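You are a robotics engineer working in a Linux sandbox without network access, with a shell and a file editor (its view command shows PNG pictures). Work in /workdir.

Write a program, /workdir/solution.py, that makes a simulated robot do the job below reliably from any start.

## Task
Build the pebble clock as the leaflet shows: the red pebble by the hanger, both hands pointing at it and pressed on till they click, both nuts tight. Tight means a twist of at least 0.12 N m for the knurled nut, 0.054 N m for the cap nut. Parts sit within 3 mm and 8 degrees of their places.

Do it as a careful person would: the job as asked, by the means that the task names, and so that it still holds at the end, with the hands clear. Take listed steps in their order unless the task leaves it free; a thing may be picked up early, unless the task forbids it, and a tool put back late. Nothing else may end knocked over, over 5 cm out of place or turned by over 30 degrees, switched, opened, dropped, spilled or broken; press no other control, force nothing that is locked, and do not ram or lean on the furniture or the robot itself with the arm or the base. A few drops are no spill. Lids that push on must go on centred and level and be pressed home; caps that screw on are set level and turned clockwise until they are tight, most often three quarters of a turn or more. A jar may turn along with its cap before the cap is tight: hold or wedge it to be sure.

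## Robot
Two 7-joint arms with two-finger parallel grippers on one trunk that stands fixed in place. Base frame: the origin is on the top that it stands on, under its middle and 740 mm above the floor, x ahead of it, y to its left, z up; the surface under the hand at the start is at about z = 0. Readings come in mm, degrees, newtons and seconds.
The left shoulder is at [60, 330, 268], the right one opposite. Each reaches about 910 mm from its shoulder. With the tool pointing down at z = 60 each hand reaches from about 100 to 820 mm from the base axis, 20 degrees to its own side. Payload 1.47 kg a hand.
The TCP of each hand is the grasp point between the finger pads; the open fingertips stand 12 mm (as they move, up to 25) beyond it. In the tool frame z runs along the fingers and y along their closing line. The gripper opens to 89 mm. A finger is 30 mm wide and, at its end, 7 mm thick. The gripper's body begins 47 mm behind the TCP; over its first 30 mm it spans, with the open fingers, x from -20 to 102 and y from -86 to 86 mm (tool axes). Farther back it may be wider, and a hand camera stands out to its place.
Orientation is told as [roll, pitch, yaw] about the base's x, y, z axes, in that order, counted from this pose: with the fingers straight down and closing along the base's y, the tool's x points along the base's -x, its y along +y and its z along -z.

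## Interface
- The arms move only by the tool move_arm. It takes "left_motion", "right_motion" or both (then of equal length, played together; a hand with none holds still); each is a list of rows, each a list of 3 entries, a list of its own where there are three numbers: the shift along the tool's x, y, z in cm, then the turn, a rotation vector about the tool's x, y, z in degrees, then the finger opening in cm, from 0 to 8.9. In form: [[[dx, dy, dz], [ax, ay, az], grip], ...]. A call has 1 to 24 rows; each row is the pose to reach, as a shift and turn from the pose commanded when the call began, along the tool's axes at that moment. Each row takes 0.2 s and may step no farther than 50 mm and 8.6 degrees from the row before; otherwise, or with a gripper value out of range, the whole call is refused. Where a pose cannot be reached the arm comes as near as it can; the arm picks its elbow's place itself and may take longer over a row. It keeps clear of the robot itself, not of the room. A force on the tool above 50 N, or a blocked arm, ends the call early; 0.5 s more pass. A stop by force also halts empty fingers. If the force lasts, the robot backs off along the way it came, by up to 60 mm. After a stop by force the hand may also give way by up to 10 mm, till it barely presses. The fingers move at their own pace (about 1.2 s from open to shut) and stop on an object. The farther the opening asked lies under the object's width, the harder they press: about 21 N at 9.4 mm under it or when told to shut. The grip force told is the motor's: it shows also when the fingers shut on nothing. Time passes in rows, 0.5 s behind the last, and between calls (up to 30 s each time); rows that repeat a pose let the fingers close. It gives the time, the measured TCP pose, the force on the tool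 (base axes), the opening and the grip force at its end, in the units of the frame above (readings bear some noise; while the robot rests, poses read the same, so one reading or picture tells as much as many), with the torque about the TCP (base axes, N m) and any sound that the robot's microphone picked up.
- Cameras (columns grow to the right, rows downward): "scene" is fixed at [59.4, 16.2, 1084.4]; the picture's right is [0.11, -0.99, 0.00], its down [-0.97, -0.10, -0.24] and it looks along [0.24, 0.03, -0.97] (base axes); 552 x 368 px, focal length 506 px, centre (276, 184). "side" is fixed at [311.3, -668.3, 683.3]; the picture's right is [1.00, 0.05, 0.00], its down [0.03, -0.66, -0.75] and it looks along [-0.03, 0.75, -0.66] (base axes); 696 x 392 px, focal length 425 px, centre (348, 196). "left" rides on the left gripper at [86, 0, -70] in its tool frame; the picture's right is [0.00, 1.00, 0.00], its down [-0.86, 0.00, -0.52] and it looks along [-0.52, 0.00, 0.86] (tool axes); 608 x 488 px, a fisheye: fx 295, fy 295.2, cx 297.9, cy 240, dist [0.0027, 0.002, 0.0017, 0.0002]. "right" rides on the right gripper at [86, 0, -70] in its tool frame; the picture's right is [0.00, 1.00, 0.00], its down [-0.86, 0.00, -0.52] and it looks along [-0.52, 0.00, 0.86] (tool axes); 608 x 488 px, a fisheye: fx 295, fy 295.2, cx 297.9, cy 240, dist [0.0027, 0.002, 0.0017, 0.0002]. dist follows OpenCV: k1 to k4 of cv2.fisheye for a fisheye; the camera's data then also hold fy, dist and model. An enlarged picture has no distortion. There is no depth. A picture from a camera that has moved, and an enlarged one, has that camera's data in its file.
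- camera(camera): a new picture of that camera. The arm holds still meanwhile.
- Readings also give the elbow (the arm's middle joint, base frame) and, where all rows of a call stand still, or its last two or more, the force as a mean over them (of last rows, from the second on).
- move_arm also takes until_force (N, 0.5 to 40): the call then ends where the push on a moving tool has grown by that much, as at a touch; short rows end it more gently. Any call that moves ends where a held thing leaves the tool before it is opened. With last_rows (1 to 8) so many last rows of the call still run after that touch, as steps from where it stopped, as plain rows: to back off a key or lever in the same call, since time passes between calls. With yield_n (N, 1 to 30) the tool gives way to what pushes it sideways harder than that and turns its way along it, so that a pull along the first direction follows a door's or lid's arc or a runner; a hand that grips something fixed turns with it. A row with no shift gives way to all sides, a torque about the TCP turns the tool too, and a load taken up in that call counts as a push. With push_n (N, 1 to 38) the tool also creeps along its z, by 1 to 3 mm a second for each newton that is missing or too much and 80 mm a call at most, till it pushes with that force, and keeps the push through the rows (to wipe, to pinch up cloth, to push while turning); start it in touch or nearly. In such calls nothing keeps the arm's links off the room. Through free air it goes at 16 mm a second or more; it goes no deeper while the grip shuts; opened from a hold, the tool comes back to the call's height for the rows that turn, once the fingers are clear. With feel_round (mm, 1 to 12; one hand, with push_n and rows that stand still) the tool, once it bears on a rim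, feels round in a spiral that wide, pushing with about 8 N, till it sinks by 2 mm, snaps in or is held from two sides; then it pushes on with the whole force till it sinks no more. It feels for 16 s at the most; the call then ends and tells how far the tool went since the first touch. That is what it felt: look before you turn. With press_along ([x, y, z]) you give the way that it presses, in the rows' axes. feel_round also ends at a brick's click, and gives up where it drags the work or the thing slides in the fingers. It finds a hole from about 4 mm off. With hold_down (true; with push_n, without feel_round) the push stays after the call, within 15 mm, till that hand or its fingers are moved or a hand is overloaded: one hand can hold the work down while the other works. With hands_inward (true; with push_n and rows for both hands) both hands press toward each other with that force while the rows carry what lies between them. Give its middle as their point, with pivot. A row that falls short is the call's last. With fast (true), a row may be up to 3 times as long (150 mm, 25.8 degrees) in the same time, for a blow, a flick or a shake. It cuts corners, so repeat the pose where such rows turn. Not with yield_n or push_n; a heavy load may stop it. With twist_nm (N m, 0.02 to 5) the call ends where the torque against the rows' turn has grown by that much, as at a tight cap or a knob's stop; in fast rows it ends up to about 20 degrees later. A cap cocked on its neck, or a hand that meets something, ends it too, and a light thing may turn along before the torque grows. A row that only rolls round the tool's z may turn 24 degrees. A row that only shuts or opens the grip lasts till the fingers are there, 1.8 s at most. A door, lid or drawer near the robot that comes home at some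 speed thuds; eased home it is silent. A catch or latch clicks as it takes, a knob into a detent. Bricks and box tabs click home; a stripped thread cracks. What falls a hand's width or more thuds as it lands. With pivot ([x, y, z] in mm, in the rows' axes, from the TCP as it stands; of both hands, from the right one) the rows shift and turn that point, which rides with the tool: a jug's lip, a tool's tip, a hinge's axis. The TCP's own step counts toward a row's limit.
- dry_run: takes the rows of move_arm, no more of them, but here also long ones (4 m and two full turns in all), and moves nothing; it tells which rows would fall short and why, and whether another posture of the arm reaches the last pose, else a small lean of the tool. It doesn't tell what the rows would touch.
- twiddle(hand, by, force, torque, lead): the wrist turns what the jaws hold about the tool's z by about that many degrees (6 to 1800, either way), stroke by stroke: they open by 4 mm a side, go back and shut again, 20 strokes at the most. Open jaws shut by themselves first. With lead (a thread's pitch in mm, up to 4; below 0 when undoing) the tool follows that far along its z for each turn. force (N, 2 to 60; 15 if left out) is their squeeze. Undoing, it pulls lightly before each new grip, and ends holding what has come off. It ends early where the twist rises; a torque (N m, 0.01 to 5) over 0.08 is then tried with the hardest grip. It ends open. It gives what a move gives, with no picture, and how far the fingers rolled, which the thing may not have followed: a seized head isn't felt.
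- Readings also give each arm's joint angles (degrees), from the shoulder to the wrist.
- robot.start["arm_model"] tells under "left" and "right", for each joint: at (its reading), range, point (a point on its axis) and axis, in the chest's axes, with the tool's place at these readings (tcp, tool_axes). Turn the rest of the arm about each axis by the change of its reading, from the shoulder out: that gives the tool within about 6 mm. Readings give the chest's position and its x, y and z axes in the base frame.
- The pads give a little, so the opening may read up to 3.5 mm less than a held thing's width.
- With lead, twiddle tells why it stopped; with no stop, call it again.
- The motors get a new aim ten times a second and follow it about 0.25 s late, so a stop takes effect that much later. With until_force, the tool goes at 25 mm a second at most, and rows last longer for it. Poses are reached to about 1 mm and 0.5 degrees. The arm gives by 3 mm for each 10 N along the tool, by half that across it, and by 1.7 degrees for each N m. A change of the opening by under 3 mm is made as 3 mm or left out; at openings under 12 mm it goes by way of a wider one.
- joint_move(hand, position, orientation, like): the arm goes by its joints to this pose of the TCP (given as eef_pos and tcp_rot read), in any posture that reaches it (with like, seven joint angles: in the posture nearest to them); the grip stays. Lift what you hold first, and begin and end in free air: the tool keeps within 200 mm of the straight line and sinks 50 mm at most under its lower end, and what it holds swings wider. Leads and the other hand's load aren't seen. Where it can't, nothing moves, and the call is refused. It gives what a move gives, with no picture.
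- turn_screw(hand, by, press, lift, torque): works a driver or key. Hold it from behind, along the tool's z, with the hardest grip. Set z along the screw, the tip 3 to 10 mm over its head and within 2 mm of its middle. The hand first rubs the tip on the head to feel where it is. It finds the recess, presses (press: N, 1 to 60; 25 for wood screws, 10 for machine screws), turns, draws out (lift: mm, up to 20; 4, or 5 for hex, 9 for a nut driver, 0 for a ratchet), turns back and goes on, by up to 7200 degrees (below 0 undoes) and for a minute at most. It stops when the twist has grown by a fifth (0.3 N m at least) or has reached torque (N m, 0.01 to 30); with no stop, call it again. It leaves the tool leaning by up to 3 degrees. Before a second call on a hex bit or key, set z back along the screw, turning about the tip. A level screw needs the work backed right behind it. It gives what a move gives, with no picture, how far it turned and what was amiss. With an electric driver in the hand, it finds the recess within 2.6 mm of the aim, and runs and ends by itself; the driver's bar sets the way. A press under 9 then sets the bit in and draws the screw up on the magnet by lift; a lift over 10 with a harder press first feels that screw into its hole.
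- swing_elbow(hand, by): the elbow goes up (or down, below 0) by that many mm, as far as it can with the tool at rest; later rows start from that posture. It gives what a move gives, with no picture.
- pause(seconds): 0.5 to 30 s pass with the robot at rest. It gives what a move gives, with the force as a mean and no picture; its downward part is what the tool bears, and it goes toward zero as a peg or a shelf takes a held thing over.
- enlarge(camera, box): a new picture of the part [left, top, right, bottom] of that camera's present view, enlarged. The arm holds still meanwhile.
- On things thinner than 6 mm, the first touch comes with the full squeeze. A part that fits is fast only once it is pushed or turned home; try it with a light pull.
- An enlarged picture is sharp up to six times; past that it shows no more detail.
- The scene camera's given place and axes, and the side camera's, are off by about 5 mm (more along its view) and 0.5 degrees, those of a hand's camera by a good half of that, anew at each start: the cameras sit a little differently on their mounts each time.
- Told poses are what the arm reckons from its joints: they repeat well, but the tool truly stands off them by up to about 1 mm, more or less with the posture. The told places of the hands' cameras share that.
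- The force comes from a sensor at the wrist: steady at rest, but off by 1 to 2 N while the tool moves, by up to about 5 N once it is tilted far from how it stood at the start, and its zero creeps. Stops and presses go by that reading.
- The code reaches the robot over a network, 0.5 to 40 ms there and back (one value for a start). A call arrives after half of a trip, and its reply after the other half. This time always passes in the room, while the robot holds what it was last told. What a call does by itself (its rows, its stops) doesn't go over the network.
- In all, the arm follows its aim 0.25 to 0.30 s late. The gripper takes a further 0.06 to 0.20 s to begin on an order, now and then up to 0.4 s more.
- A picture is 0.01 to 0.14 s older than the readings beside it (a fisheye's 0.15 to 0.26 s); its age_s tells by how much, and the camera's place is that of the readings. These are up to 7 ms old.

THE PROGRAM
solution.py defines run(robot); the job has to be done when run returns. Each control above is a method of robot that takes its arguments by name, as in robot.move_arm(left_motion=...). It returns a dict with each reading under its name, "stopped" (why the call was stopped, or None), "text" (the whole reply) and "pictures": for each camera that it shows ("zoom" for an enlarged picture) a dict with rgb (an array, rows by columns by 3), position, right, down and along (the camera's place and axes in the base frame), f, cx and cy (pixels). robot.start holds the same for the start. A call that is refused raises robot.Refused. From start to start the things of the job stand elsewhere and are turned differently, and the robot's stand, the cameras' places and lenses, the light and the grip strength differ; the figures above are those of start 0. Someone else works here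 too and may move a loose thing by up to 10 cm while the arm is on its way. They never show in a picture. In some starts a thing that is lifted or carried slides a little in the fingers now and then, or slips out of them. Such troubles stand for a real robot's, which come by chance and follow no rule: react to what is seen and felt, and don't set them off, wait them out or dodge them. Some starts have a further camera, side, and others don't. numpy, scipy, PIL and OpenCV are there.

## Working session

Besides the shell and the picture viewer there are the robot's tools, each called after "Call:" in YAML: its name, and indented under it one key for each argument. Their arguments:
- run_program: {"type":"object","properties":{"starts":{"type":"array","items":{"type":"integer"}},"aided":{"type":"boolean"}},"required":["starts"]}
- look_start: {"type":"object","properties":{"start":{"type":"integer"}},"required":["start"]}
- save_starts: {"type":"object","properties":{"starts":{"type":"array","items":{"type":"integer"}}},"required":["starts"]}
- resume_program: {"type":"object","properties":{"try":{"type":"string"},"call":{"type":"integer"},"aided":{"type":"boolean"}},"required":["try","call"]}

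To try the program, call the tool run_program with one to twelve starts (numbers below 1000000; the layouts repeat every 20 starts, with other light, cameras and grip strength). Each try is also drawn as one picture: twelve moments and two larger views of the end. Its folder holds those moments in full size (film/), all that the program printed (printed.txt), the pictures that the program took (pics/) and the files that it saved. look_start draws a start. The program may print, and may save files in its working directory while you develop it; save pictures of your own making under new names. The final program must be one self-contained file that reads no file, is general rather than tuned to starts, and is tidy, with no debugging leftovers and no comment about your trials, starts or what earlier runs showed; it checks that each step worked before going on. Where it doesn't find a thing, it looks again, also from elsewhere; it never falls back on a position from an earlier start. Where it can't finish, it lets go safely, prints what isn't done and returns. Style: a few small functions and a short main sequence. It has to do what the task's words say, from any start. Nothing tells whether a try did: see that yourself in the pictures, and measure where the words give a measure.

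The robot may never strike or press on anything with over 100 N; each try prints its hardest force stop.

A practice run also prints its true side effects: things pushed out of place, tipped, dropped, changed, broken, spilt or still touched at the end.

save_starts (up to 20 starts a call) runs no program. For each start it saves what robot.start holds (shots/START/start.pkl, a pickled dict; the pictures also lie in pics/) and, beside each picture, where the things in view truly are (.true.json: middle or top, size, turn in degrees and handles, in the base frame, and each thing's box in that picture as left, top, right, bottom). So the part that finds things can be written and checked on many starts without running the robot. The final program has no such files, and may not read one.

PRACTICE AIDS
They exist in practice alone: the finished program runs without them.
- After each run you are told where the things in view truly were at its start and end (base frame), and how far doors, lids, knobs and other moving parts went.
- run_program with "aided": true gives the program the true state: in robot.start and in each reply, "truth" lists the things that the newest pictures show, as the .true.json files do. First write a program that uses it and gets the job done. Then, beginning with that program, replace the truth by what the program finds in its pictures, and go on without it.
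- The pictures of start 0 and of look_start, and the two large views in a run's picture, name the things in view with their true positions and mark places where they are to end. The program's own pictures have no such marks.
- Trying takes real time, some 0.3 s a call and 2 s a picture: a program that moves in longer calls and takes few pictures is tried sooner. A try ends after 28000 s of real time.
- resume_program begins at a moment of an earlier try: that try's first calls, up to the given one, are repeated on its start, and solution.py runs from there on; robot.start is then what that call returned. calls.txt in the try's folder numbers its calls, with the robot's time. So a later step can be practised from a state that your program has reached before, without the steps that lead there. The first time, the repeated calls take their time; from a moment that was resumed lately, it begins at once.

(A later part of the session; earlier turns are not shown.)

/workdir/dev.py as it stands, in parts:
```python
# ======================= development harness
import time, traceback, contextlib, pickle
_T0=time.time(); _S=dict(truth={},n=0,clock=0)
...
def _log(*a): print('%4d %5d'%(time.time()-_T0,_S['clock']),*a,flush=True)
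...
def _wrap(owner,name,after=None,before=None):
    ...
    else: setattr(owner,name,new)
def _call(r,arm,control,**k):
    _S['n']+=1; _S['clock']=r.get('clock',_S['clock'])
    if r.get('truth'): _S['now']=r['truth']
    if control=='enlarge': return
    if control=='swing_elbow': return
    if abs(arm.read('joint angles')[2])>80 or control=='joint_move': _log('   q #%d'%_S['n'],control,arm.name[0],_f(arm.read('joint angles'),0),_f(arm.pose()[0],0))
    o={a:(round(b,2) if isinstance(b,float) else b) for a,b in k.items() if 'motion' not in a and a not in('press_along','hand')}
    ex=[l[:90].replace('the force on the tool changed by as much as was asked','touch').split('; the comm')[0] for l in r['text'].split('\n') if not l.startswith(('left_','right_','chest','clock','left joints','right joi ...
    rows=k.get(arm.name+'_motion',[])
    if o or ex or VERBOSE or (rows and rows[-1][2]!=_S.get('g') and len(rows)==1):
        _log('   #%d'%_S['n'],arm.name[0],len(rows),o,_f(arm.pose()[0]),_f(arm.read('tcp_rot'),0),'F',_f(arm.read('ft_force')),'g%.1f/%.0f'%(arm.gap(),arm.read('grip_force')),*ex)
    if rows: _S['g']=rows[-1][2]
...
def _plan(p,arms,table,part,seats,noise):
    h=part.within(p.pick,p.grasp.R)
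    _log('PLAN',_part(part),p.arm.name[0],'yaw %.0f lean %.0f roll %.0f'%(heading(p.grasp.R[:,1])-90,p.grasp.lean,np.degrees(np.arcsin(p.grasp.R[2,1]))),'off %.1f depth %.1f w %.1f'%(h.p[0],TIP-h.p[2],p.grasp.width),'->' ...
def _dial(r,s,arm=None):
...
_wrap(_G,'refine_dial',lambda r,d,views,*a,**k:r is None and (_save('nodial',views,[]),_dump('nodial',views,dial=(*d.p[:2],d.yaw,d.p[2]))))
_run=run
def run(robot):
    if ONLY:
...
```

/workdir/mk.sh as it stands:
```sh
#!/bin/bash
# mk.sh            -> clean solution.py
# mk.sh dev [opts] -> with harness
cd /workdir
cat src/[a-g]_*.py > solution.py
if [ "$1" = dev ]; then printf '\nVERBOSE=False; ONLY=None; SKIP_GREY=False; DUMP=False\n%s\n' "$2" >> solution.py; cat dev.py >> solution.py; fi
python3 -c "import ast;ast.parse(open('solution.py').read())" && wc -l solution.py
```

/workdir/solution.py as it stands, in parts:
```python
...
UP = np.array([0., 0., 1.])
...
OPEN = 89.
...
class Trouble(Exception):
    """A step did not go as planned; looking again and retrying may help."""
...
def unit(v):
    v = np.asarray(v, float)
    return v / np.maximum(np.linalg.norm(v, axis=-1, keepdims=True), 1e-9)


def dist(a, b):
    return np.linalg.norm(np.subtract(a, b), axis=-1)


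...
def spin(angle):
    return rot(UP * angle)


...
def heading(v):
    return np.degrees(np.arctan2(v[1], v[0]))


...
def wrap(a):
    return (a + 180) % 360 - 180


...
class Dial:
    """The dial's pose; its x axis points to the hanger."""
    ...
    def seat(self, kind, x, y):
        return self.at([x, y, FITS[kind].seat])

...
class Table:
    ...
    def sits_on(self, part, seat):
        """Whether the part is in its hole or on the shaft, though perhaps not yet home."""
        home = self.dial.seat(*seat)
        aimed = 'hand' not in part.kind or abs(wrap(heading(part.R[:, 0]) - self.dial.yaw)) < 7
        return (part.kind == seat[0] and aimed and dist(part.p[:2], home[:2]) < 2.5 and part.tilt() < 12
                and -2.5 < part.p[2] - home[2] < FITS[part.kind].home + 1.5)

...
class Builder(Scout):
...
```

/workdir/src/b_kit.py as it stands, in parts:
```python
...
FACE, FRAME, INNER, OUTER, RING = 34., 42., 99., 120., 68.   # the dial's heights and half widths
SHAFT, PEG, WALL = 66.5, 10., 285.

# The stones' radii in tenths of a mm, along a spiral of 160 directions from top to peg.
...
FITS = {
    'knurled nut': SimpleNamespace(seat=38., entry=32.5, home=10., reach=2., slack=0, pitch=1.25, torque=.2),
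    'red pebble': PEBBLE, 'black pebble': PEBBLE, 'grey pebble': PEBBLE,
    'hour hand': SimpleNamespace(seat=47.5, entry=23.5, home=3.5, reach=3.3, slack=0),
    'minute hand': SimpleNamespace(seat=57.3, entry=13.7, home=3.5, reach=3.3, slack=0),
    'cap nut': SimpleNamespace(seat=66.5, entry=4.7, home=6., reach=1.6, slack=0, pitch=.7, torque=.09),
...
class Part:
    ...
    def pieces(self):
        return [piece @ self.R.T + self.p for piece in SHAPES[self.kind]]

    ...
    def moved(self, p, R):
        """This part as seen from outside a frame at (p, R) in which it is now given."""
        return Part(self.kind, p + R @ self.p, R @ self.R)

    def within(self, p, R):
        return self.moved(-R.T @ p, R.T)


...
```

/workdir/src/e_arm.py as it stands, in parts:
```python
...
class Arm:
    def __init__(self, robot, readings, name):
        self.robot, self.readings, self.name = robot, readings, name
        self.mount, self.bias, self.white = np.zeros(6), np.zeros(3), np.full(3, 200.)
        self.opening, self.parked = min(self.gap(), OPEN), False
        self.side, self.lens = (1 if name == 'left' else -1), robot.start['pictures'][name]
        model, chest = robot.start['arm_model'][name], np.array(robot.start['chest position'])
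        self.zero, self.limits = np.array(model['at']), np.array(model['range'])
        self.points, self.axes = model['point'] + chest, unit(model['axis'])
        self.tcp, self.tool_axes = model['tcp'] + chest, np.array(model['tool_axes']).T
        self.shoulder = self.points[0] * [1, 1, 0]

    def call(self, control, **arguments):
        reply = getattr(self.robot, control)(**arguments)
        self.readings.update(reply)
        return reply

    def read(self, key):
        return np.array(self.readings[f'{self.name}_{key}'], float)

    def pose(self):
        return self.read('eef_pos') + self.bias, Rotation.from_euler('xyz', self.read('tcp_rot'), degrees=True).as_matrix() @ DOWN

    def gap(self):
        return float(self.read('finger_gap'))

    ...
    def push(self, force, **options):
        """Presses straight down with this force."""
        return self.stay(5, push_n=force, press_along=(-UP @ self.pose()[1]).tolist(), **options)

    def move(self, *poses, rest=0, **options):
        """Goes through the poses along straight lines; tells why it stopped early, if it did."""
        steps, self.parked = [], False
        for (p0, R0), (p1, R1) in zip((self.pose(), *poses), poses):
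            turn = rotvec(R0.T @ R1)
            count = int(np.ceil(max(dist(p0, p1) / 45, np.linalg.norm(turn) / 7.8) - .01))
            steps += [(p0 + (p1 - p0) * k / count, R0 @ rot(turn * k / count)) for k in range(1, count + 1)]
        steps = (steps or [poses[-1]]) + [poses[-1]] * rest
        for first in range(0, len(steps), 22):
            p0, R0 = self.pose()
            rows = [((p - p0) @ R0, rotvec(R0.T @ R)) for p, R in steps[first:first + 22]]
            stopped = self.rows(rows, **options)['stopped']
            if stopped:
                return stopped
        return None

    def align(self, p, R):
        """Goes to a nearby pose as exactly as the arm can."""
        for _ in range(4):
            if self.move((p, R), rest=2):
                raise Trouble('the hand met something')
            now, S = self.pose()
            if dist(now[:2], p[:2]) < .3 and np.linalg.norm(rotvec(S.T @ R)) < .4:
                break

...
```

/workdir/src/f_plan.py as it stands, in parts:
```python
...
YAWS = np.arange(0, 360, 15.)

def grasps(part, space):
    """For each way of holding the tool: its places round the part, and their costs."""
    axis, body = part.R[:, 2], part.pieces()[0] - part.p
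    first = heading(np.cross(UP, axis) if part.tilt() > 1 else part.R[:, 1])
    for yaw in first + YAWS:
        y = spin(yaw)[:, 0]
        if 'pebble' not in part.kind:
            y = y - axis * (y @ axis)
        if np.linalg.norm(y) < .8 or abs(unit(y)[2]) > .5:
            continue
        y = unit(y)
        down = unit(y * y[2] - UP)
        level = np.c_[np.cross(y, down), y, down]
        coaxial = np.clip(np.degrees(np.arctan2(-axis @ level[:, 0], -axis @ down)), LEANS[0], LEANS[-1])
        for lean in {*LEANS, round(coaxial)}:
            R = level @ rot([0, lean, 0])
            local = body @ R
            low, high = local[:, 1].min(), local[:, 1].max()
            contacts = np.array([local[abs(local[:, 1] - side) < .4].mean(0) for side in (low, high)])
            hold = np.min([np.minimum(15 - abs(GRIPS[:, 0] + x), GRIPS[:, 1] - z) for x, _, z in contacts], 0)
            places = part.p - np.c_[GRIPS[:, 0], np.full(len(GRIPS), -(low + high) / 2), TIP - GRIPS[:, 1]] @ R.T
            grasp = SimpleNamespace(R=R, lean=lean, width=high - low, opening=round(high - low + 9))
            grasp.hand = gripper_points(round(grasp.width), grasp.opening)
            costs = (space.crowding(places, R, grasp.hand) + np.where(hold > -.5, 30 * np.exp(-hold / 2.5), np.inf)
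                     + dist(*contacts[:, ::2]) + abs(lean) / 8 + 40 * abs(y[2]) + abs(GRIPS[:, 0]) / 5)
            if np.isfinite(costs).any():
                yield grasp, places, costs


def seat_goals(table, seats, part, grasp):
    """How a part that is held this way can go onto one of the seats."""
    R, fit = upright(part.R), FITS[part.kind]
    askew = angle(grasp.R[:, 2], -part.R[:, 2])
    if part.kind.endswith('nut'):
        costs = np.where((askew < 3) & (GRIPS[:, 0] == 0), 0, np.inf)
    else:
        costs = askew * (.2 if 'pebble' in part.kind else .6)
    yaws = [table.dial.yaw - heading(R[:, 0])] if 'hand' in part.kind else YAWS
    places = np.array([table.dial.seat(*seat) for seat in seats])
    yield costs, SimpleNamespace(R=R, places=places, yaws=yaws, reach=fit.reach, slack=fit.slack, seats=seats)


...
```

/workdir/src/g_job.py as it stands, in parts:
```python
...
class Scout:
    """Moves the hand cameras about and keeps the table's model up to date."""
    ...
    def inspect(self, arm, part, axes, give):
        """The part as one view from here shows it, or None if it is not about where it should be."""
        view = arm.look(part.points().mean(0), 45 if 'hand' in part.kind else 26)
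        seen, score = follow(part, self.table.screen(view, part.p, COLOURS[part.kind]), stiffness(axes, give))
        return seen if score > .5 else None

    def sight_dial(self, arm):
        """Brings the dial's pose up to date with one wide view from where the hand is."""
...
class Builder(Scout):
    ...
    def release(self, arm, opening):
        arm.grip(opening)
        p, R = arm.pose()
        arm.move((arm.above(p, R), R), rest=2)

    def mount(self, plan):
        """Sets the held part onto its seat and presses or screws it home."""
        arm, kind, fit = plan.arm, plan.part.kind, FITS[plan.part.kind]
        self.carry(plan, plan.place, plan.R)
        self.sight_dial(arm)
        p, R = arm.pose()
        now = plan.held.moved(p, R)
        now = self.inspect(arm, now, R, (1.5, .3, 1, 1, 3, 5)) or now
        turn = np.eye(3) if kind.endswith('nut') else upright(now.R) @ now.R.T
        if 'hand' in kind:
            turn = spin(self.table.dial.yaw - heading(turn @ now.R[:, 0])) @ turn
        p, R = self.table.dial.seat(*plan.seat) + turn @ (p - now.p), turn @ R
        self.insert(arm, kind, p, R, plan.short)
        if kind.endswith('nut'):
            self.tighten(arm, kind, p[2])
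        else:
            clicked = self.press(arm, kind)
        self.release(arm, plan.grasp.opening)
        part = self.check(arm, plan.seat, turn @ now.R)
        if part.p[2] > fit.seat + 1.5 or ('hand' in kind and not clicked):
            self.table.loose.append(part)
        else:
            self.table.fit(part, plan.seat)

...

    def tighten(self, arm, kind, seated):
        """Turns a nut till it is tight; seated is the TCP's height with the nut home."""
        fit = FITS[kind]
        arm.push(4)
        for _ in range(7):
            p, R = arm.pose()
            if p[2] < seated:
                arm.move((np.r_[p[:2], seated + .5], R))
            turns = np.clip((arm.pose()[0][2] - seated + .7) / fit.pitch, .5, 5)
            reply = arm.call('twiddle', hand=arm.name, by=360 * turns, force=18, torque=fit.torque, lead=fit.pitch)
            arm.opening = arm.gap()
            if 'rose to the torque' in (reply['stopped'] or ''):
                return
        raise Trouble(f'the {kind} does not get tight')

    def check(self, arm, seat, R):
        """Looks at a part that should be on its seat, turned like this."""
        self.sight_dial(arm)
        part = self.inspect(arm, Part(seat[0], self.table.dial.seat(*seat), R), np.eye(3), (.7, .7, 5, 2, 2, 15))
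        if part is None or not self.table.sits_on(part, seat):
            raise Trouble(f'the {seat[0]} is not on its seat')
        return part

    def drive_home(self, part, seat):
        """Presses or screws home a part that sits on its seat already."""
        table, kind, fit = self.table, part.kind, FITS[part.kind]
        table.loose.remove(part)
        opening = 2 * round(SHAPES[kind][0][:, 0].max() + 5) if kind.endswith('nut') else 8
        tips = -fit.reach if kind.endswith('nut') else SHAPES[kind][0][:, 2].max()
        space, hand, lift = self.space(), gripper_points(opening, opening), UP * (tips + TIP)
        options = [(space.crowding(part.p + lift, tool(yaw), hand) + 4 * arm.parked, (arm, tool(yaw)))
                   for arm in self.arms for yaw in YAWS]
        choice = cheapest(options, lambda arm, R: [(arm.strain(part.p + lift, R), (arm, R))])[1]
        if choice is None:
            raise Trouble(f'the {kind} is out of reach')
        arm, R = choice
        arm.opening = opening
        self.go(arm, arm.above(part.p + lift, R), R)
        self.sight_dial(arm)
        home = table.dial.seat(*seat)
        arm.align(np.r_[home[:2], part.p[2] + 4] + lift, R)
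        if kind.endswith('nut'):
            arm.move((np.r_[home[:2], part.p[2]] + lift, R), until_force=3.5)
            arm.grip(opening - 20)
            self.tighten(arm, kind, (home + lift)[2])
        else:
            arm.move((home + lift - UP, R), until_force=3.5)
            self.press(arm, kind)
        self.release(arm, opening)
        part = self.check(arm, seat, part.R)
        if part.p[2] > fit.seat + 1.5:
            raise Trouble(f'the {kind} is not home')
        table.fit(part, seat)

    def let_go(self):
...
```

View /workdir/v/a.png

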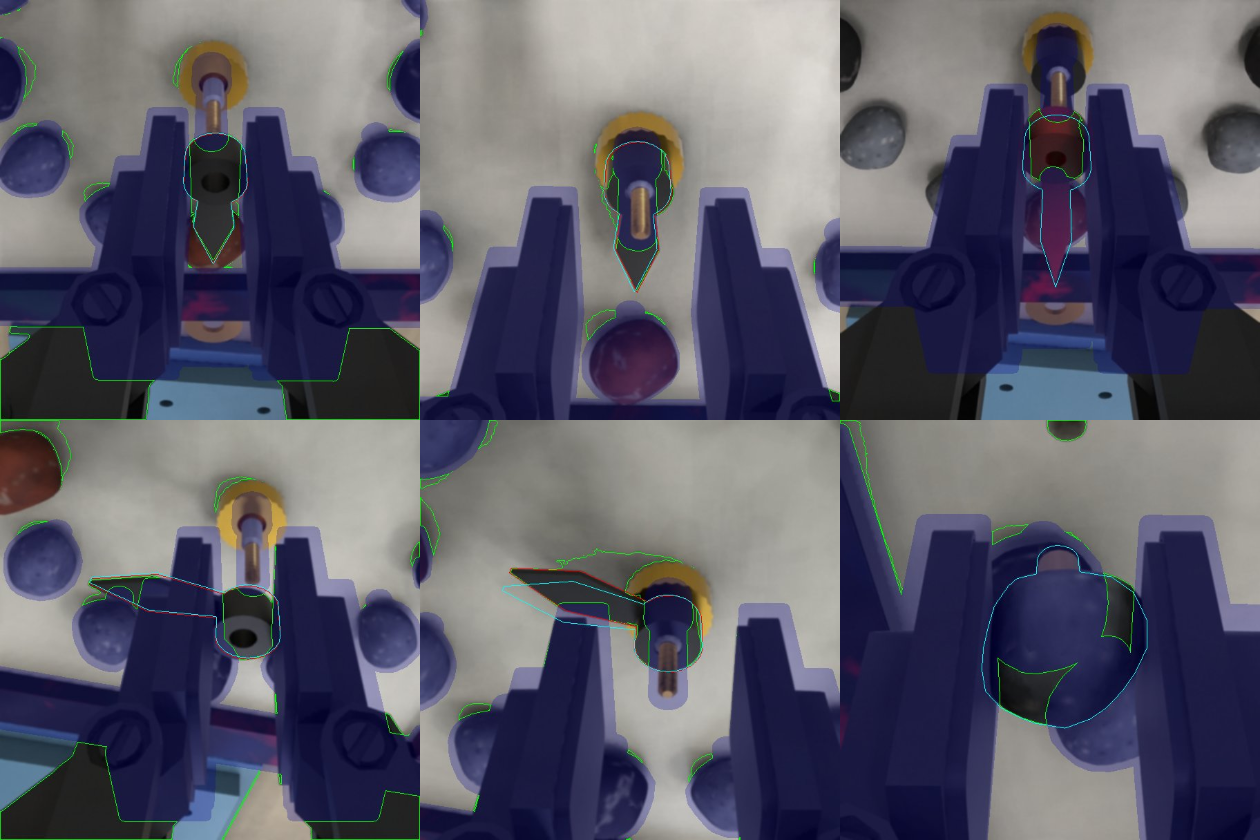

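```bash
cd /workdir && grep -B2 -A2 "#322 \|#347 \|#394 \|#487 " runs/026_start12/log.txt | cut -c12-260 | sed 's/the left tool went since the first touch/went/; s/stopped in row . (left hand)//'
```

```text
 inspect #316 grey p [261.9, -18.0, 91.9] t0 h46 n 17 sc 0.88 fill 0.98 OK ('d', [-0.1, -0.1, -0.0], [0.0, -0.0, 1.0]) | true d[0.8, 1.1, 0.1] t0 y43.0
   #321 l 1 {'until_force': 3.5} [257.2, -20.0, 73.5] [0.0, -20.0, -167.0] F [-0.4, -0.6, 0.3] g20.5/22 : touch; the c
   #322 l 5 {'push_n': 8, 'feel_round': 2.5} [254.1, -19.9, 62.7] [-0.0, -20.0, -167.0] F [2.9, 2.7, 4.8] g20.5/22 went: [-3.0, 0.4, -1.5]
   #323 l 1 {'until_force': 3.5} [253.8, -19.8, 62.7] [-0.0, -20.0, -166.0] F [-0.1, -0.3, 0.5] g20.5/22 : touch; the c
   #324 l 5 {'push_n': 10} [253.9, -19.9, 62.7] [-0.0, -20.0, -166.0] F [-2.6, 2.6, 8.5] g20.5/22

 inspect #341 grey p [327.2, 100.9, 92.4] t0 h128 n 25 sc 0.89 fill 0.99 OK ('d', [-0.4, -0.3, 0.3], [0.0, -0.0, -2.0]) | true d[-0.2, 1.3, 0.2] t2 y131.0
   #346 l 1 {'until_force': 3.5} [327.2, 101.5, 69.1] [0.0, 0.0, 174.0] F [-0.4, -0.6, 0.1] g19.8/20 : touch; the c
   #347 l 5 {'push_n': 8, 'feel_round': 2.5} [325.6, 100.7, 59.0] [-0.0, 0.0, 174.0] F [-0.3, 0.1, 1.2] g19.4/20 went: [-1.5, -1.4, 0.1] : it sank and bears again, or is held from two s
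   #348 l 1 {'until_force': 3.5} [325.6, 100.9, 61.2] [-0.0, 0.0, 174.0] F [-0.3, -0.4, 0.1] g19.4/20
   #349 l 5 {'push_n': 10} [325.7, 100.7, 59.1] [-0.0, 0.0, 174.0] F [-3.5, 2.3, 9.2] g19.4/20

 inspect #391 grey p [259.3, 100.7, 94.0] t1 h-177 n 19 sc 0.77 fill 1.00 OK ('d', [-0.6, -0.2, -0.2], [0.0, -1.0, 0.0]) | true d[0.5, 0.8, 0.3] t1 y-177.0
   #393 l 1 {'until_force': 3.5} [258.7, 100.6, 69.7] [-0.0, 1.0, -177.0] F [-0.6, -0.6, 0.3] g19.4/21 : touch; the c
   #394 l 5 {'push_n': 8, 'feel_round': 2.5} [256.8, 102.5, 59.4] [1.0, 1.0, -176.0] F [1.0, -4.6, 8.8] g19.4/21 went: [-1.5, 2.1, -1.0]
   #395 l 1 {'until_force': 3.5} [256.9, 102.6, 59.5] [1.0, 1.0, -176.0] F [-0.2, -1.5, 0.5] g19.4/21 : touch; the c
   #396 l 5 {'push_n': 10} [257.2, 102.3, 59.3] [1.0, 1.0, -176.0] F [-2.6, 1.4, 9.3] g19.4/22

 inspect #481 grey p [231.8, 76.8, 93.8] t0 h99 n 23 sc 0.95 fill 1.00 OK ('d', [-0.5, -0.0, -0.0], [0.0, 0.0, -1.0]) | true d[1.1, 0.0, 0.2] t1 y99.0
   #486 l 1 {'until_force': 3.5} [231.2, 73.6, 74.2] [0.0, -35.0, 55.0] F [-1.2, -1.1, -0.3] g20.9/22 : touch; the c
   #487 l 5 {'push_n': 8, 'feel_round': 2.5} [227.7, 71.5, 65.3] [-1.0, -36.0, 57.0] F [-0.9, -2.0, 0.4] g20.5/22 went: [-2.8, -1.3, -0.1] : it sank and bears again, or is held from two
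   #488 l 1 {'until_force': 3.5} [227.8, 71.6, 65.3] [-1.0, -36.0, 57.0] F [-0.9, -2.5, -0.3] g20.5/22
   #489 l 5 {'push_n': 10} [228.3, 71.6, 64.0] [-1.0, -36.0, 57.0] F [-2.0, -0.7, 8.6] g20.5/28
```

```bash
cd /workdir && python3 - <<'EOF'
p='src/f_plan.py'; s=open(p).read()
old=s[s.index("def grasps("):s.index("        down = unit(y * y[2] - UP)")]
new='''def closing_lines(part):
    """Nearly level directions in which the fingers can close on the part."""
    axis = part.R[:, 2]
    lines = np.array([spin(yaw)[:, 0] for yaw in heading(np.cross(UP, axis) + [0, 1e-6, 0]) + YAWS])
    if 'hand' in part.kind:
        lines = np.array([part.R @ spin(FLAT + yaw)[:, 0] for yaw in YAWS])
    elif part.kind.endswith('nut'):
        lines -= np.outer(lines @ axis, axis)
    return [unit(y) for y in lines if np.linalg.norm(y) > .8 and abs(unit(y)[2]) < .5]


def grasps(part, space):
    """For each way of holding the tool: its places round the part, and their costs."""
    axis, body = part.R[:, 2], part.pieces()[0] - part.p
    for y in closing_lines(part):
'''
s=s.replace(old,new)
s=s.replace('''    else:
        costs = askew * (.2 if 'pebble' in part.kind else .6)
''','''    elif 'hand' in part.kind:
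        costs = askew * .6 + 60 * (round(heading(grasp.R[:, 1] @ part.R) - FLAT) % 45 > 0)
    else:
        costs = askew * .2
''')
open(p,'w').write(s)
p='src/b_kit.py'; s=open(p).read()
s=s.replace("SHAFT, PEG, WALL = 66.5, 10., 285.\n","SHAFT, WALL = 66.5, 285.\nFLAT = 22.5     # a hub sits firmly in the fingers at this angle to the blade, and every 45 degrees on\n")
open(p,'w').write(s)
p='src/e_arm.py'; s=open(p).read()
s=s.replace("self.opening, self.parked = min(self.gap(), OPEN), False","self.opening, self.parked, self.clicks = min(self.gap(), OPEN), False, 0")
s=s.replace('''        self.readings.update(reply)
''','''        self.readings.update(reply)
        self.clicks += 'snap' in reply['text']
''')
open(p,'w').write(s)
p='src/g_job.py'; s=open(p).read()
old=s[s.index("        self.insert(arm, kind, p, R, plan.short)"):s.index("    def tighten(")]
new='''        arm.clicks = 0
        self.insert(arm, kind, p, R, plan.short)
        if kind.endswith('nut'):
            self.tighten(arm, kind, p[2])
        else:
            if 'hand' in kind and not arm.clicks:
                self.aim(arm, now.within(*carried))
            self.press(arm, kind)
        self.release(arm, plan.grasp.opening)
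        self.check(arm, plan.seat, turn @ now.R, firm='hand' not in kind or arm.clicks)

    def insert(self, arm, kind, p, R, short):
        """Lowers the part towards the pose that seats it, feeling round where it bears on a rim."""
        fit = FITS[kind]
        arm.align(p + UP * (fit.entry + 3), R)
        for search in ({}, {'feel_round': 2.5}, {'feel_round': 4}, {'feel_round': 5}, None):
            now, R = arm.pose()
            arm.move((np.r_[now[:2], min(now[2], p[2] + short)], R), until_force=3.5)
            if arm.pose()[0][2] < p[2] + fit.home:
                return
            if search is not None:
                arm.push(8 if search else 5, **search)
        raise Trouble(f'the {kind} does not go on')

    def aim(self, arm, held):
        """Turns a hand that is still loose on the shaft till it points to the hanger."""
        for _ in range(3):
            p, R = arm.pose()
            seen = self.inspect(arm, held.moved(p, R), np.eye(3), (.7, .7, 1, 1, 1, 10))
            error = wrap(self.table.dial.yaw - heading(seen.R[:, 0])) if seen else 0
            if abs(error) < 2:
                return
            held = seen.within(p, R)
            arm.move((seen.p + spin(error) @ (p - seen.p), spin(error) @ R), rest=2)
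        raise Trouble(f'the {held.kind} does not turn to the hanger')

    def press(self, arm, kind):
        """Presses a pebble in, or a hand on till it clicks."""
        for force in (10,) if 'pebble' in kind else (12, 17, 22, 27):
            arm.push(force)
            if arm.clicks:
                break
        arm.push(1)

'''
s=s.replace(old,new)
s=s.replace('''        p, R = arm.pose()
        now = plan.held.moved(p, R)
''','''        p, R = carried = arm.pose()
        now = plan.held.moved(p, R)
''')
old=s[s.index("    def check("):s.index("    def drive_home(")]
new='''    def check(self, arm, seat, R, firm):
        """Looks at a part that should be on its seat, turned like this, and notes if it is home."""
        table, kind = self.table, seat[0]
        self.sight_dial(arm)
        expected = Part(kind, table.dial.seat(*seat), R)
        part = self.inspect(arm, expected, np.eye(3), (.7, .7, 5, 2, 2, 15))
        if 'hand' in kind and arm.clicks:
            table.fit(part or expected, seat)
        elif part is None or not table.sits_on(part, seat):
            raise Trouble(f'the {kind} is not on its seat')
        elif firm and part.p[2] < expected.p[2] + 1.5:
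            table.fit(part, seat)
        else:
            table.loose.append(part)

'''
s=s.replace(old,new)
s=s.replace('''        part = self.check(arm, seat, part.R)
        if part.p[2] > fit.seat + 1.5:
            raise Trouble(f'the {kind} is not home')
        table.fit(part, seat)
''','''        self.check(arm, seat, part.R, firm=True)
''')
s=s.replace('''        arm, R = choice
        arm.opening = opening
''','''        arm, R = choice
        arm.opening, arm.clicks = opening, 0
''')
open(p,'w').write(s)

p='dev.py'; s=open(p).read()
s=s.replace("""'g%.1f/%.0f'%(arm.gap(),arm.read('grip_force')),*ex)""","""'g%.1f/%.0f'%(arm.gap(),arm.read('grip_force')),_held(r,arm),*ex)""")
s=s.replace("def _call(","""def _held(r,arm):
    p,R=arm.pose(); k=_S.get('kind','')
    T=[t for t in r.get('truth') or [] if k and 'pebble' not in k and k.split()[0] in t['name']]
    return '[z%s t%s y%s]'%(T[0]['centre'][2],T[0]['tilt'],T[0]['yaw']) if T else ''
def _call(""")
s=s.replace("""l[:90].replace('the force on the tool changed by as much as was asked','touch').split('; the comm')[0]""","""re.sub(r'stopped in row (\\d+) \\(\\w+ hand\\):',r'STOP\\1',l.replace('the force on the tool changed by as much as was asked','touch').split('; the comm')[0].replace('tool went since the first touch',''))[:70]""")
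s=s.replace("import time,","import re, zlib, base64, time,")
s=s.replace("    h=part.within(p.pick,p.grasp.R)\n","    h=part.within(p.pick,p.grasp.R); _S['kind']=part.kind\n")
s=s.replace("_run=run\n","""def _state(b):
    t=b.table; P=lambda q:(q.kind,q.p,q.R)
    d=dict(arms=[(a.mount,a.bias,a.white,a.opening,a.parked) for a in b.arms],dial=(*t.dial.p[:2],t.dial.yaw,t.dial.p[2]),blocks=t.blocks,posts=t.posts,
           walls=cv2.imencode('.png',np.ceil(t.wall_heights/2).astype(np.uint8))[1].tobytes(),loose=[P(q) for q in t.loose],fitted={k:P(q) for k,q in t.fitted.items()})
    open('%04d.state'%_S['n'],'wb').write(base64.b64encode(zlib.compress(pickle.dumps(d)))); _log('state',_S['n'])
_wrap(Builder,'advance',None,_state)
def _restore(b,shift):
    d=pickle.loads(zlib.decompress(base64.b64decode(STATE))); t=b.table; Scout.survey=_survey; b.calibrated=True
    for a,x in zip(b.arms,d['arms']): a.mount,a.bias,a.white,a.opening,a.parked=x
    t.dial,t.blocks,t.posts=Dial(*d['dial']),d['blocks'],d['posts']; t.wall_heights=cv2.imdecode(np.frombuffer(d['walls'],np.uint8),0).astype(np.float32)*2
    t.loose=[Part(*q) for q in d['loose']]; t.fitted={k:Part(*q) for k,q in d['fitted'].items()}
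_survey=Scout.survey
if STATE: Scout.survey=_restore; _S['n']=N0
_run=run
""")
open(p,'w').write(s)
open('mk.sh','w').write('''#!/bin/bash
# mk.sh -> clean solution.py;  mk.sh dev [opts] [RUNPREFIX NNNN] -> with harness (and a saved state)
cd /workdir
cat src/[a-g]_*.py > solution.py
if [ "$1" = dev ]; then printf '\\nVERBOSE=False; ONLY=None; SKIP_GREY=False; DUMP=False; STATE=None\\n%s\\n' "$2" >> solution.py
  if [ -n "$3" ]; then printf 'N0=%d; STATE="%s"\\n' $((10#$4)) "$(cat runs/$3*/$(printf %04d $((10#$4))).state)" >> solution.py; fi
  cat dev.py >> solution.py; fi
python3 -c "import ast;ast.parse(open('solution.py').read())" && wc -l solution.py
''')
EOF
grep -n "PEG" src/*.py; tail -2 runs/026_start14/calls.txt; ./mk.sh dev "ONLY=lambda s:'pebble' not in s[0] or 'red' in s[0]; SKIP_GREY=True"
```

```text
537 1029.8 s move_arm
538 1031.3 s move_arm
1513 solution.py
```

Call:
run_program:
  starts: [12,18]
  aided: true

```text
start 12: the program ran to its end; ended at 920 s after 363 calls; force stops 0; side effects: none; picture: runs/030_start12/film.png
truly, at the start (base frame, mm): clock dial middle [307.0, 40.0, 33.0], turned -89.0 degrees; pegged pebble middle [349.0, -200.0, 24.0], turned -152.0 degrees; pegged pebble middle [264.0, 366.0, 23.0], turned 85.0 degrees; pegged pebble middle [264.0, 310.0, 23.0], turned -155.0 degrees; pegged pebble middle [349.0, -260.0, 24.0], turned 14.0 degrees; pegged pebble middle [264.0, 254.0, 23.0], turned 43.0 degrees; pegged pebble middle [320.0, 366.0, 23.0], turned -129.0 degrees; pegged pebble middle [398.0, -147.0, 22.0], turned -104.0 degrees; pegged pebble middle [320.0, 310.0, 23.0], turned -136.0 degrees; pegged pebble middle [320.0, 254.0, 23.0], turned 129.0 degrees; pegged pebble middle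 [454.0, -225.0, 14.0], turned -64.0 degrees; pegged pebble middle [376.0, 366.0, 23.0], turned 177.0 degrees; pegged pebble middle [376.0, 310.0, 23.0], turned -177.0 degrees; knurled nut middle [290.0, -208.0, 18.0], turned 90.0 degrees; hour hand middle [237.0, -116.0, 5.0], turned 69.0 degrees; minute hand middle [341.0, -368.0, 5.0], turned 157.0 degrees
truly, at the end (base frame, mm): clock dial middle [303.0, 41.0, 33.0], turned -89.0 degrees; pegged pebble middle [356.0, 42.0, 38.0], turned -153.0 degrees; pegged pebble middle [264.0, 366.0, 23.0], turned 85.0 degrees; pegged pebble middle [264.0, 310.0, 23.0], turned -155.0 degrees; pegged pebble middle [350.0, -260.0, 24.0], turned 14.0 degrees; pegged pebble middle [264.0, 254.0, 23.0], turned 43.0 degrees; pegged pebble middle [320.0, 366.0, 23.0], turned -129.0 degrees; pegged pebble middle [399.0, -147.0, 22.0], turned -104.0 degrees; pegged pebble middle [320.0, 310.0, 23.0], turned -136.0 degrees; pegged pebble middle [320.0, 254.0, 23.0], turned 129.0 degrees; pegged pebble middle [454.0, -225.0, 14.0], turned -64.0 degrees; pegged pebble middle [376.0, 366.0, 23.0], turned 177.0 degrees; pegged pebble middle [376.0, 310.0, 23.0], turned -177.0 degrees; knurled nut middle [288.0, 41.0, 38.0], turned 91.0 degrees; hour hand middle [303.0, 41.0, 48.0], turned -89.0 degrees; minute hand middle [311.0, 40.0, 57.0], turned -92.0 degrees
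Looking again: the minute hand is not on its seat
Looking again: the minute hand is caught
Not done: grey pebble, grey pebble, black pebble, grey pebble, grey pebble, black pebble, grey pebble, grey pebble, black pebble, grey pebble, grey pe
 534   920 end

start 18: the program ran to its end; ended at 775 s after 273 calls; force stops 0; side effects: none; picture: runs/030_start18/film.png
truly, at the start (base frame, mm): clock dial middle [318.0, 14.0, 33.0], turned -90.0 degrees; pegged pebble middle [349.0, -250.0, 24.0], turned -152.0 degrees; pegged pebble middle [264.0, 316.0, 23.0], turned 85.0 degrees; pegged pebble middle [264.0, 260.0, 23.0], turned -155.0 degrees; pegged pebble middle [349.0, -310.0, 24.0], turned 14.0 degrees; pegged pebble middle [264.0, 204.0, 23.0], turned 43.0 degrees; pegged pebble middle [320.0, 316.0, 23.0], turned -129.0 degrees; pegged pebble middle [441.0, -190.0, 14.0], turned 98.0 degrees; pegged pebble middle [320.0, 260.0, 23.0], turned -136.0 degrees; pegged pebble middle [320.0, 204.0, 23.0], turned 129.0 degrees; pegged pebble middle [463.0, -299.0, 14.0], turned -172.0 degrees; pegged pebble middle [376.0, 316.0, 23.0], turned 177.0 degrees; pegged pebble middle [376.0, 260.0, 23.0], turned -177.0 degrees; knurled nut middle [290.0, -258.0, 18.0], turned 90.0 degrees; hour hand middle [161.0, -167.0, 5.0], turned -52.0 degrees; minute hand middle [252.0, -436.0, 5.0], turned 80.0 degrees
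truly, at the end (base frame, mm): clock dial middle [317.0, 13.0, 33.0], turned -90.0 degrees; pegged pebble middle [371.0, 14.0, 38.0], turned 178.0 degrees; pegged pebble middle [264.0, 316.0, 23.0], turned 85.0 degrees; pegged pebble middle [264.0, 260.0, 23.0], turned -155.0 degrees; pegged pebble middle [350.0, -310.0, 24.0], turned 14.0 degrees; pegged pebble middle [264.0, 204.0, 23.0], turned 43.0 degrees; pegged pebble middle [320.0, 316.0, 23.0], turned -129.0 degrees; pegged pebble middle [441.0, -190.0, 14.0], turned 98.0 degrees; pegged pebble middle [320.0, 260.0, 23.0], turned -136.0 degrees; pegged pebble middle [320.0, 204.0, 23.0], turned 129.0 degrees; pegged pebble middle [463.0, -299.0, 14.0], turned -172.0 degrees; pegged pebble middle [376.0, 316.0, 23.0], turned 177.0 degrees; pegged pebble middle [376.0, 260.0, 23.0], turned -177.0 degrees; knurled nut middle [303.0, 13.0, 38.0], turned 73.0 degrees; hour hand middle [318.0, 13.0, 48.0], turned -89.0 degrees; minute hand middle [326.0, 13.0, 57.0], turned -90.0 degrees
Not done: grey pebble, grey pebble, black pebble, grey pebble, grey pebble, black pebble, grey pebble, grey pebble, black pebble, grey pebble, grey pe
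 452   774 end
```

```bash
cd /workdir && cat > lg.sh <<'EOF'
#!/bin/bash
# lg.sh RUNPREFIX 'from pattern' nlines [occurrence]
f=$(ls runs/$1*/log.txt | head -1); n=$(grep -n -- "$2" $f | sed -n "${4:-1}p" | cut -d: -f1)
tail -n +$n $f | grep -v " state \|  q #" | head -${3:-30} | sed -E "s/^ *[0-9]+ +[0-9]+ +//; s/np.float64//; s/'until_force'/uf/; s/'push_n'/pn/; s/'feel_round'/fr/; s/, / /g; s/-0\.0/0/g; s/\.0([] ,)])/\1/g; s/'force': 18 'torque': [0-9.]+ 'lead': [0-9.]+//" | cut -c1-${W:-190}
EOF
chmod +x lg.sh; ./lg.sh 030_start12 "PLAN hour" 75
```

```text
PLAN hour h [251.8 -121.5 5.2] t0 h159 r yaw -269 lean 0 roll 0 off 12.5 depth 1.5 w 14.9 -> [0 0] [299 29 72] yaw -67 tip 0 t0 short 0 cost [31] 1.2s
inspect #182 hour h [251.8 -121.5 5.2] t0 h159 n 124 sc 0.83 fill 0.95 OK ('d' [0 0.3 0] [0 0 0]) | true d[0.5 0.4 0.1] t0 y69.0
#187 r 3 {uf: 4} [251.9 -108.4 27.9] [0 0 91] F [0.1 -0.1 0.1] g23.9/0 [z4 t0 y69]
#188 r 1 {} [252 -108.3 28] [0 0 91] F [0.3 0 0.7] g14.1/25 [z5 t0 y69]
#189 r 2 {uf: 6} [250.7 -109.5 42.4] [0 0 91] F [0.2 -0.2 -0.1] g14.1/25 [z19 t0 y69]
dial [293.1 39.8 0.7] 0.8 ('true' [292.5 39.7] 1)
inspect #193 hour h [293.9 41.2 79.2] t1 h1 n 21 sc 0.69 fill 0.98 OK ('d' [1 0.3 0.3] [0 0 0]) | true d[0.2 -0.5 0.7] t0 y-89.0
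#197 r 1 {uf: 3.5} [297.6 27.8 80] [1 0 -67] F [0.1 -0.4 0.4] g14.1/25 [z57 t1 y-89] STOP1 touch
#198 r 5 {pn: 5} [297.6 27.8 79.9] [1 0 -67] F [-1.1 -2.4 5] g14.1/25 [z57 t1 y-89]
#199 r 1 {uf: 3.5} [297.6 27.8 79.8] [1 0 -67] F [0.1 -0.2 0] g14.1/25 [z57 t1 y-89] STOP1 touch
#200 r 5 {pn: 8 fr: 2.5} [297.6 26 71.7] [1 1 -67] F [0 -0.3 1.6] g14.1/25 [z49 t0 y-89] the right : [0 -1.6 -7.9] STOP5 it sank and bears again or is held from two sides
#201 r 1 {uf: 3.5} [297.8 26.3 71.7] [1 1 -67] F [0.3 -0.3 0.8] g14.1/25 [z49 t0 y-89]
inspect #202 hour h [292.9 39.7 48.9] t1 h1 n 8 sc 0.00 fill -1.00 NO ('d' [0 0 0] [0 0 0]) | true d[0.3 -0.1 -0.1] t0 y-89.0
#203 r 5 {pn: 12} [298 26.4 71.4] [1 1 -67] F [-2.6 -4.4 10] g14.1/25 [z48 t0 y-89]
#204 r 5 {pn: 17} [298 26 70.2] [1 1 -67] F [-4.3 -6.8 14.9] g14.1/25 [z47 t1 y-89] heard: snap
#205 r 5 {pn: 1} [297.9 25.9 70.2] [1 1 -67] F [-0.2 -1.3 2.8] g14.1/25 [z47 t0 y-89]
#206 r 1 {} [297.7 26.1 69.9] [1 1 -67] F [-0.9 0 2.3] g23.9/0 [z47 t0 y-88]
dial [293.3 39.6 0.5] 0.8 ('true' [292.5 39.7] 1)
inspect #209 hour h [293.3 39.6 48] t0 h1 n 90 sc 0.82 fill 0.97 OK ('d' [0.2 -0.1 -0.6] [0 1 0]) | true d[0.9 -0.4 -0.9] t0 y-88.0
FITTED hour h [293.5 39.5 47.4] t1 h1 3
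PLAN minute [350.7 -346.3 5.3] t0 h-114 r yaw 89 lean 0 roll -0 off 0 depth 1.5 w 14.9 -> [0 0] [293 40 81] yaw -157 tip 0 t0 short 0 cost [27.6] 1.3s
inspect #212 minute [350.7 -346.3 5.3] t0 h-114 n 134 sc 0.69 fill 0.97 OK ('d' [0.3 -0.6 -0.3] [0 0 0]) | true d[0.6 -0.3 -0.1] t0 y157.0
#217 r 3 {uf: 4} [350.9 -346.9 28.2] [0 0 89] F [0.1 0.1 0] g23.9/0 [z5 t0 y157]
#218 r 1 {} [350.8 -346.9 28.2] [0 0 89] F [0.2 0.2 0.3] g14.1/25 [z5 t0 y156]
#219 r 2 {uf: 6} [351.3 -346.7 43.2] [0 0 89] F [0 -0.1 -0.1] g14.1/25 [z20 t1 y156]
dial [293.9 40 1.1] 0.8 ('true' [292.5 39.7] 1)
inspect #222 minute [294.8 40.2 84.1] t0 h1 n 60 sc 0.80 fill 0.98 OK ('d' [-0.3 -0.1 1.4] [0 1 0]) | true d[-0.1 -0.7 -0.9] t0 y-90.0
#227 r 1 {uf: 3.5} [294.2 41.2 94.5] [0 -1 -156] F [0.1 0.1 0.2] g14.1/25 [z71 t1 y-89] STOP1 touch
#228 r 5 {pn: 5} [294.6 41.4 94.5] [0 -1 -156] F [-1.1 -0.2 5.8] g14.1/25 [z71 t1 y-89]
#229 r 1 {uf: 3.5} [294.5 41.1 94] [0 -1 -156] F [0.2 -0.1 0] g14.1/25 [z69 t6 y-89] STOP1 touch
#230 r 5 {pn: 8 fr: 2.5} [289.6 38.9 83.6] [1 0 -157] F [0.3 0.8 0.7] g14.1/25 [z59 t10 y-89] the right : [-5 -2.2 -10.2] STOP5 it sank and bears again or is held from two sides
#231 r 1 {uf: 3.5} [289.6 38.9 83.6] [1 0 -157] F [0.4 0.3 0.4] g14.1/25 [z59 t10 y-89]
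inspect #232 minute [289.7 38.8 59] t2 h1 n 62 sc 0.79 fill 0.99 OK ('d' [-0.2 0.2 2.5] [0 1 2]) | true d[-1.1 0.2 2.7] t10 y-89.0
inspect #234 minute [289.5 39 61.4] t1 h1 n 59 sc 0.83 fill 0.98 OK ('d' [0.2 0.3 0.3] [0 1 0]) | true d[-0.9 0.5 2.7] t10 y-91.0
#235 r 5 {pn: 12} [289.2 39.2 82.5] [1 1 -159] F [-3.8 -5.4 13.1] g14.1/24 [z58 t9 y-91]
#236 r 5 {pn: 17} [289.4 39.5 78.6] [1 1 -159] F [-4.3 -6.3 15.1] g14.1/25 [z55 t8 y-91]
#237 r 5 {pn: 22} [289.5 39.6 78.1] [1 1 -159] F [-5.6 -6.9 20.3] g14.1/25 [z54 t7 y-91]
#238 r 5 {pn: 27} [289.5 39.6 78.1] [1 1 -159] F [-7.6 -10 27.3] g14.1/25 [z55 t7 y-91]
#239 r 5 {pn: 1} [289.6 39.3 79.8] [1 0 -159] F [0.3 -0.2 0.6] g14.1/25 [z56 t8 y-91]
#240 r 1 {} [289.6 39.2 79.7] [1 0 -159] F [0.2 -0.2 0.1] g24.3/0 [z57 t6 y-99]
dial [291.8 40.2 0.8] 0.8 ('true' [290.5 39.7] 1)
inspect #243 minute [291.8 40.2 58.1] t0 h1 n 88 sc 0.82 fill 0.97 OK ('d' [-1.2 -0.4 0] [2 1 -8]) | true d[0.7 0.9 0.8] t6 y-99.0
Looking again: the minute hand is not on its seat
strays 32 loose 4 fitted 3
locate red [291 41 57] 3 l [('red' 0 0.19) ('min' 0.79 0.79)] -> minute [291.6 41 59.1] t6 h-9 | true d[1.7 1.4 -0.1] t6 y-99 10s
PLAN minute [291.6 41 59.1] t6 h-9 l yaw -211 lean 0 roll 0 off 0 depth 1.5 w 14.9 -> [0 0] [289 42 80] yaw -202 tip 6 t0 short 0 cost [30.3] 1.4s
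inspect #278 minute [291.6 41 59.1] t6 h-9 n 90 sc 0.73 fill 0.97 OK ('d' [-0.4 0.2 -0.2] [0 0 0]) | true d[1.2 1.7 -0.4] t6 y-99.0
#283 l 2 {uf: 4} [290.3 41.3 82.8] [1 0 148] F [-0.3 -0.5 0.2] g23.6/0 [z57 t6 y-99]
#284 l 1 {} [290.3 41.3 82.7] [1 0 148] F [-0.4 -0.5 0.2] g14.1/22 [z57 t4 y-99]
#285 l 2 {uf: 6} [290.8 41.5 84.7] [1 0 149] F [-1.5 -0.8 0] g14.1/22 [z59 t4 y-98] STOP2 touch
Looking again: the minute hand is caught
#286 l 1 {uf: 4} [291.4 42 86.5] [1 0 149] F [-1.3 -0.9 -0.2] g14.1/23 [z61 t4 y-98] STOP1 touch
#287 l 1 {} [292.1 42.1 86.2] [0 0 149] F [-0.4 -0.5 0.1] g22.4/0 [z57 t6 y-93]
strays 29 loose 4 fitted 3
locate red [292 41 57] 3 l [('red' 0 0.17) ('min' 0.7 0.71)] -> minute [292.5 41.3 58.1] t6 h-3 | true d[1.7 1.2 -1.2] t6 y-93 11s
dial [292.1 40.8 0.4] 0.9 ('true' [291.5 39.7] 1)
#327 l 1 {uf: 3.5} [292.1 40.4 87.4] [0 0 15] F [-0.4 -0.5 1] g8.0/0 [z58 t0 y-92] STOP1 touch
#328 l 5 {pn: 12} [292.4 40 87] [0 0 15] F [-4.3 1.9 11.9] g8.4/1 [z58 t0 y-92]
#329 l 5 {pn: 17} [292.4 40 85.9] [0 0 15] F [-5.8 3.5 16.8] g8.7/1 [z57 t0 y-92] heard: snap
#330 l 5 {pn: 1} [292.1 41.3 86.2] [0 0 15] F [-0.4 -0.6 0.3] g8.0/0 [z57 t0 y-92]
dial [292.5 40.8 0.3] 0.9 ('true' [291.5 39.7] 1)
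inspect #334 minute [292.5 40.8 57.6] t6 h-3 n 12 sc 0.35 fill 0.94 NO ('d' [0.1 -0.2 -0.1] [0 0 2]) | true d[1.8 1.4 -1.8] t0 y-92.0
FITTED minute [292.5 40.8 57.6] t6 h-3 4
PLAN cap nu [290.7 -259.2 18.9] t0 h-18 r yaw -259 lean 0 roll 0 off 0 depth 1.5 w 13.8 -> [0 0] [292 41 90] yaw -259 tip 0 t0 short 0 cost [43.2] 1.3s
inspect #339 cap nu [290.7 -259.2 18.9] t0 h-18 n 57 sc 0.65 fill 0.96 OK ('d' [0.4 0.1 0] [0 0 1]) | true none
#343 r 3 {uf: 4} [290.6 -259.3 41.9] [0 0 101] F [0.4 -0.2 0] g22.4/0 
#344 r 1 {} [290.6 -259.3 41.9] [0 0 101] F [0.4 -0.1 0] g14.8/28 
#345 r 2 {uf: 6} [291.2 -259.4 56.7] [0 0 101] F [0.4 -0.2 -0.3] g14.8/29 
dial [292.4 40.1 1.1] 0.6 ('true' [291.5 39.7] 1)
inspect #348 cap nu [291.6 40.8 91.3] t1 h-17 n 30 sc 0.77 fill 0.94 OK ('d' [0.4 -0.4 0.3] [0 0 0]) | true none
#352 r 1 {uf: 3.5} [291.8 40.2 93.8] [0 0 102] F [0.1 -0.4 0.5] g14.1/28  STOP1 touch
#353 r 5 {pn: 4} [291.8 40.2 93.8] [0 0 102] F [-0.7 -1.7 3.4] g14.1/28 
#354 r 0 {'by': (1800) } [289.7 40.9 93.1] [0 0 41] F [0.2 -0.2 0] g22.4/0  fingers rolled: 960 strokes: 6
#355 r 0 {'by': (1514.38) } [288.9 40.6 91.5] [0 -1 41] F [0.2 -0.4 -0.1] g22.0/0  fingers rolled: 900 strokes: 6
#356 r 0 {'by': (691.52) } [288.4 40.3 91.3] [-1 -1 149] F [0.2 -0.5 0] g22.4/0  fingers rolled: 297 strokes: 4 stopped: the twist at the wrist rose to the torque asked for
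```

```bash
cd /workdir && python3 - <<'EOF'
p='src/e_arm.py'; s=open(p).read()
s=s.replace("def move(self, *poses, rest=0, **options):","def move(self, *poses, rest=0, step=45, **options):")
s=s.replace("max(dist(p0, p1) / 45, np","max(dist(p0, p1) / step, np")
s=s.replace('''    def align(self, p, R):''','''    def touch(self, p, R, force=2.5):
        """Goes slowly towards a pose, and tells whether it met something on the way."""
        return bool(self.move((p, R), rest=1, step=1.2, until_force=force))

    def align(self, p, R):''')
open(p,'w').write(s)
EOF
ls runs/030_start12/*.state | xargs -n1 basename | tr '\n' ' '
cat > exp2.py <<'EOF'

def _insert(self,arm,kind,p,R,short):
    fit=FITS[kind]; top=p+UP*fit.entry
    for dx in (-2,-1.3,-.7,0,.7,1.3,2):
        out=[]
        for dy in (-2,-1.3,-.7,0,.7,1.3,2):
            q=top+[dx,dy,0]; arm.move((q+2.5*UP,R),rest=3); a=arm.pose()[0]
            t=arm.move((q-3*UP,R),rest=1,step=.8,until_force=2); b=arm.pose()[0]-top
            out.append('%4.1f,%4.1f:%4.1f%s'%(*b,' ' if t else '*'))
            arm.move((np.r_[arm.pose()[0][:2],top[2]+2.5],R),step=2)
        print('EXP',*out)
    self.sight_dial(arm); print('EXP top',top,_held(arm.readings,arm)); raise KeyError
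Builder.insert=_insert
EOF
./mk.sh dev "ONLY=lambda s:'pebble' not in s[0] or 'red' in s[0]; SKIP_GREY=True" 030_start12 209; cat exp2.py >> solution.py
```

```text
0129.state 0155.state 0180.state 0209.state 0276.state 0320.state 0334.state 1518 solution.py
```

Call:
resume_program:
  try: "030_start12"
  call: 209
  aided: true

```text
start 12: the program ran to its end; ended at 498 s after 0 calls; force stops 0; side effects: none; picture: runs/031_start12/film.png
truly, at the start (base frame, mm): clock dial middle [307.0, 40.0, 33.0], turned -89.0 degrees; pegged pebble middle [349.0, -200.0, 24.0], turned -152.0 degrees; pegged pebble middle [264.0, 366.0, 23.0], turned 85.0 degrees; pegged pebble middle [264.0, 310.0, 23.0], turned -155.0 degrees; pegged pebble middle [349.0, -260.0, 24.0], turned 14.0 degrees; pegged pebble middle [264.0, 254.0, 23.0], turned 43.0 degrees; pegged pebble middle [320.0, 366.0, 23.0], turned -129.0 degrees; pegged pebble middle [398.0, -147.0, 22.0], turned -104.0 degrees; pegged pebble middle [320.0, 310.0, 23.0], turned -136.0 degrees; pegged pebble middle [320.0, 254.0, 23.0], turned 129.0 degrees; pegged pebble middle [454.0, -225.0, 14.0], turned -64.0 degrees; pegged pebble middle [376.0, 366.0, 23.0], turned 177.0 degrees; pegged pebble middle [376.0, 310.0, 23.0], turned -177.0 degrees; knurled nut middle [290.0, -208.0, 18.0], turned 90.0 degrees; hour hand middle [237.0, -116.0, 5.0], turned 69.0 degrees; minute hand middle [341.0, -368.0, 5.0], turned 157.0 degrees
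truly, at the end (base frame, mm): clock dial middle [307.0, 40.0, 33.0], turned -89.0 degrees; pegged pebble middle [361.0, 41.0, 38.0], turned -153.0 degrees; pegged pebble middle [264.0, 366.0, 23.0], turned 85.0 degrees; pegged pebble middle [264.0, 310.0, 23.0], turned -155.0 degrees; pegged pebble middle [350.0, -260.0, 24.0], turned 14.0 degrees; pegged pebble middle [264.0, 254.0, 23.0], turned 43.0 degrees; pegged pebble middle [320.0, 366.0, 23.0], turned -129.0 degrees; pegged pebble middle [399.0, -147.0, 22.0], turned -104.0 degrees; pegged pebble middle [320.0, 310.0, 23.0], turned -136.0 degrees; pegged pebble middle [320.0, 254.0, 23.0], turned 129.0 degrees; pegged pebble middle [454.0, -225.0, 14.0], turned -64.0 degrees; pegged pebble middle [376.0, 366.0, 23.0], turned 177.0 degrees; pegged pebble middle [376.0, 310.0, 23.0], turned -177.0 degrees; knurled nut middle [293.0, 40.0, 38.0], turned 91.0 degrees; hour hand middle [308.0, 40.0, 48.0], turned -88.0 degrees; minute hand middle [341.0, -368.0, 5.0], turned 157.0 degrees
Traceback (most recent call last):
```

```bash
cd /workdir && tail -12 runs/031_start12/log.txt | cut -c1-200
```

```text
    try: _run(robot)
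         ~~~~^^^^^^^
  File "solution.py", line 1391, in run
    builder = Builder(robot)
  File "solution.py", line 1055, in __init__
    self.arms = [Arm(robot, readings, name) for name in ('left', 'right')]
                 ~~~^^^^^^^^^^^^^^^^^^^^^^^
  File "solution.py", line 704, in __init__
    self.side, self.lens = (1 if name == 'left' else -1), robot.start['pictures'][name]
                                                          ~~~~~~~~~~~~~~~~~~~~~~~^^^^^^
KeyError: 'left'
 233     0 end
```

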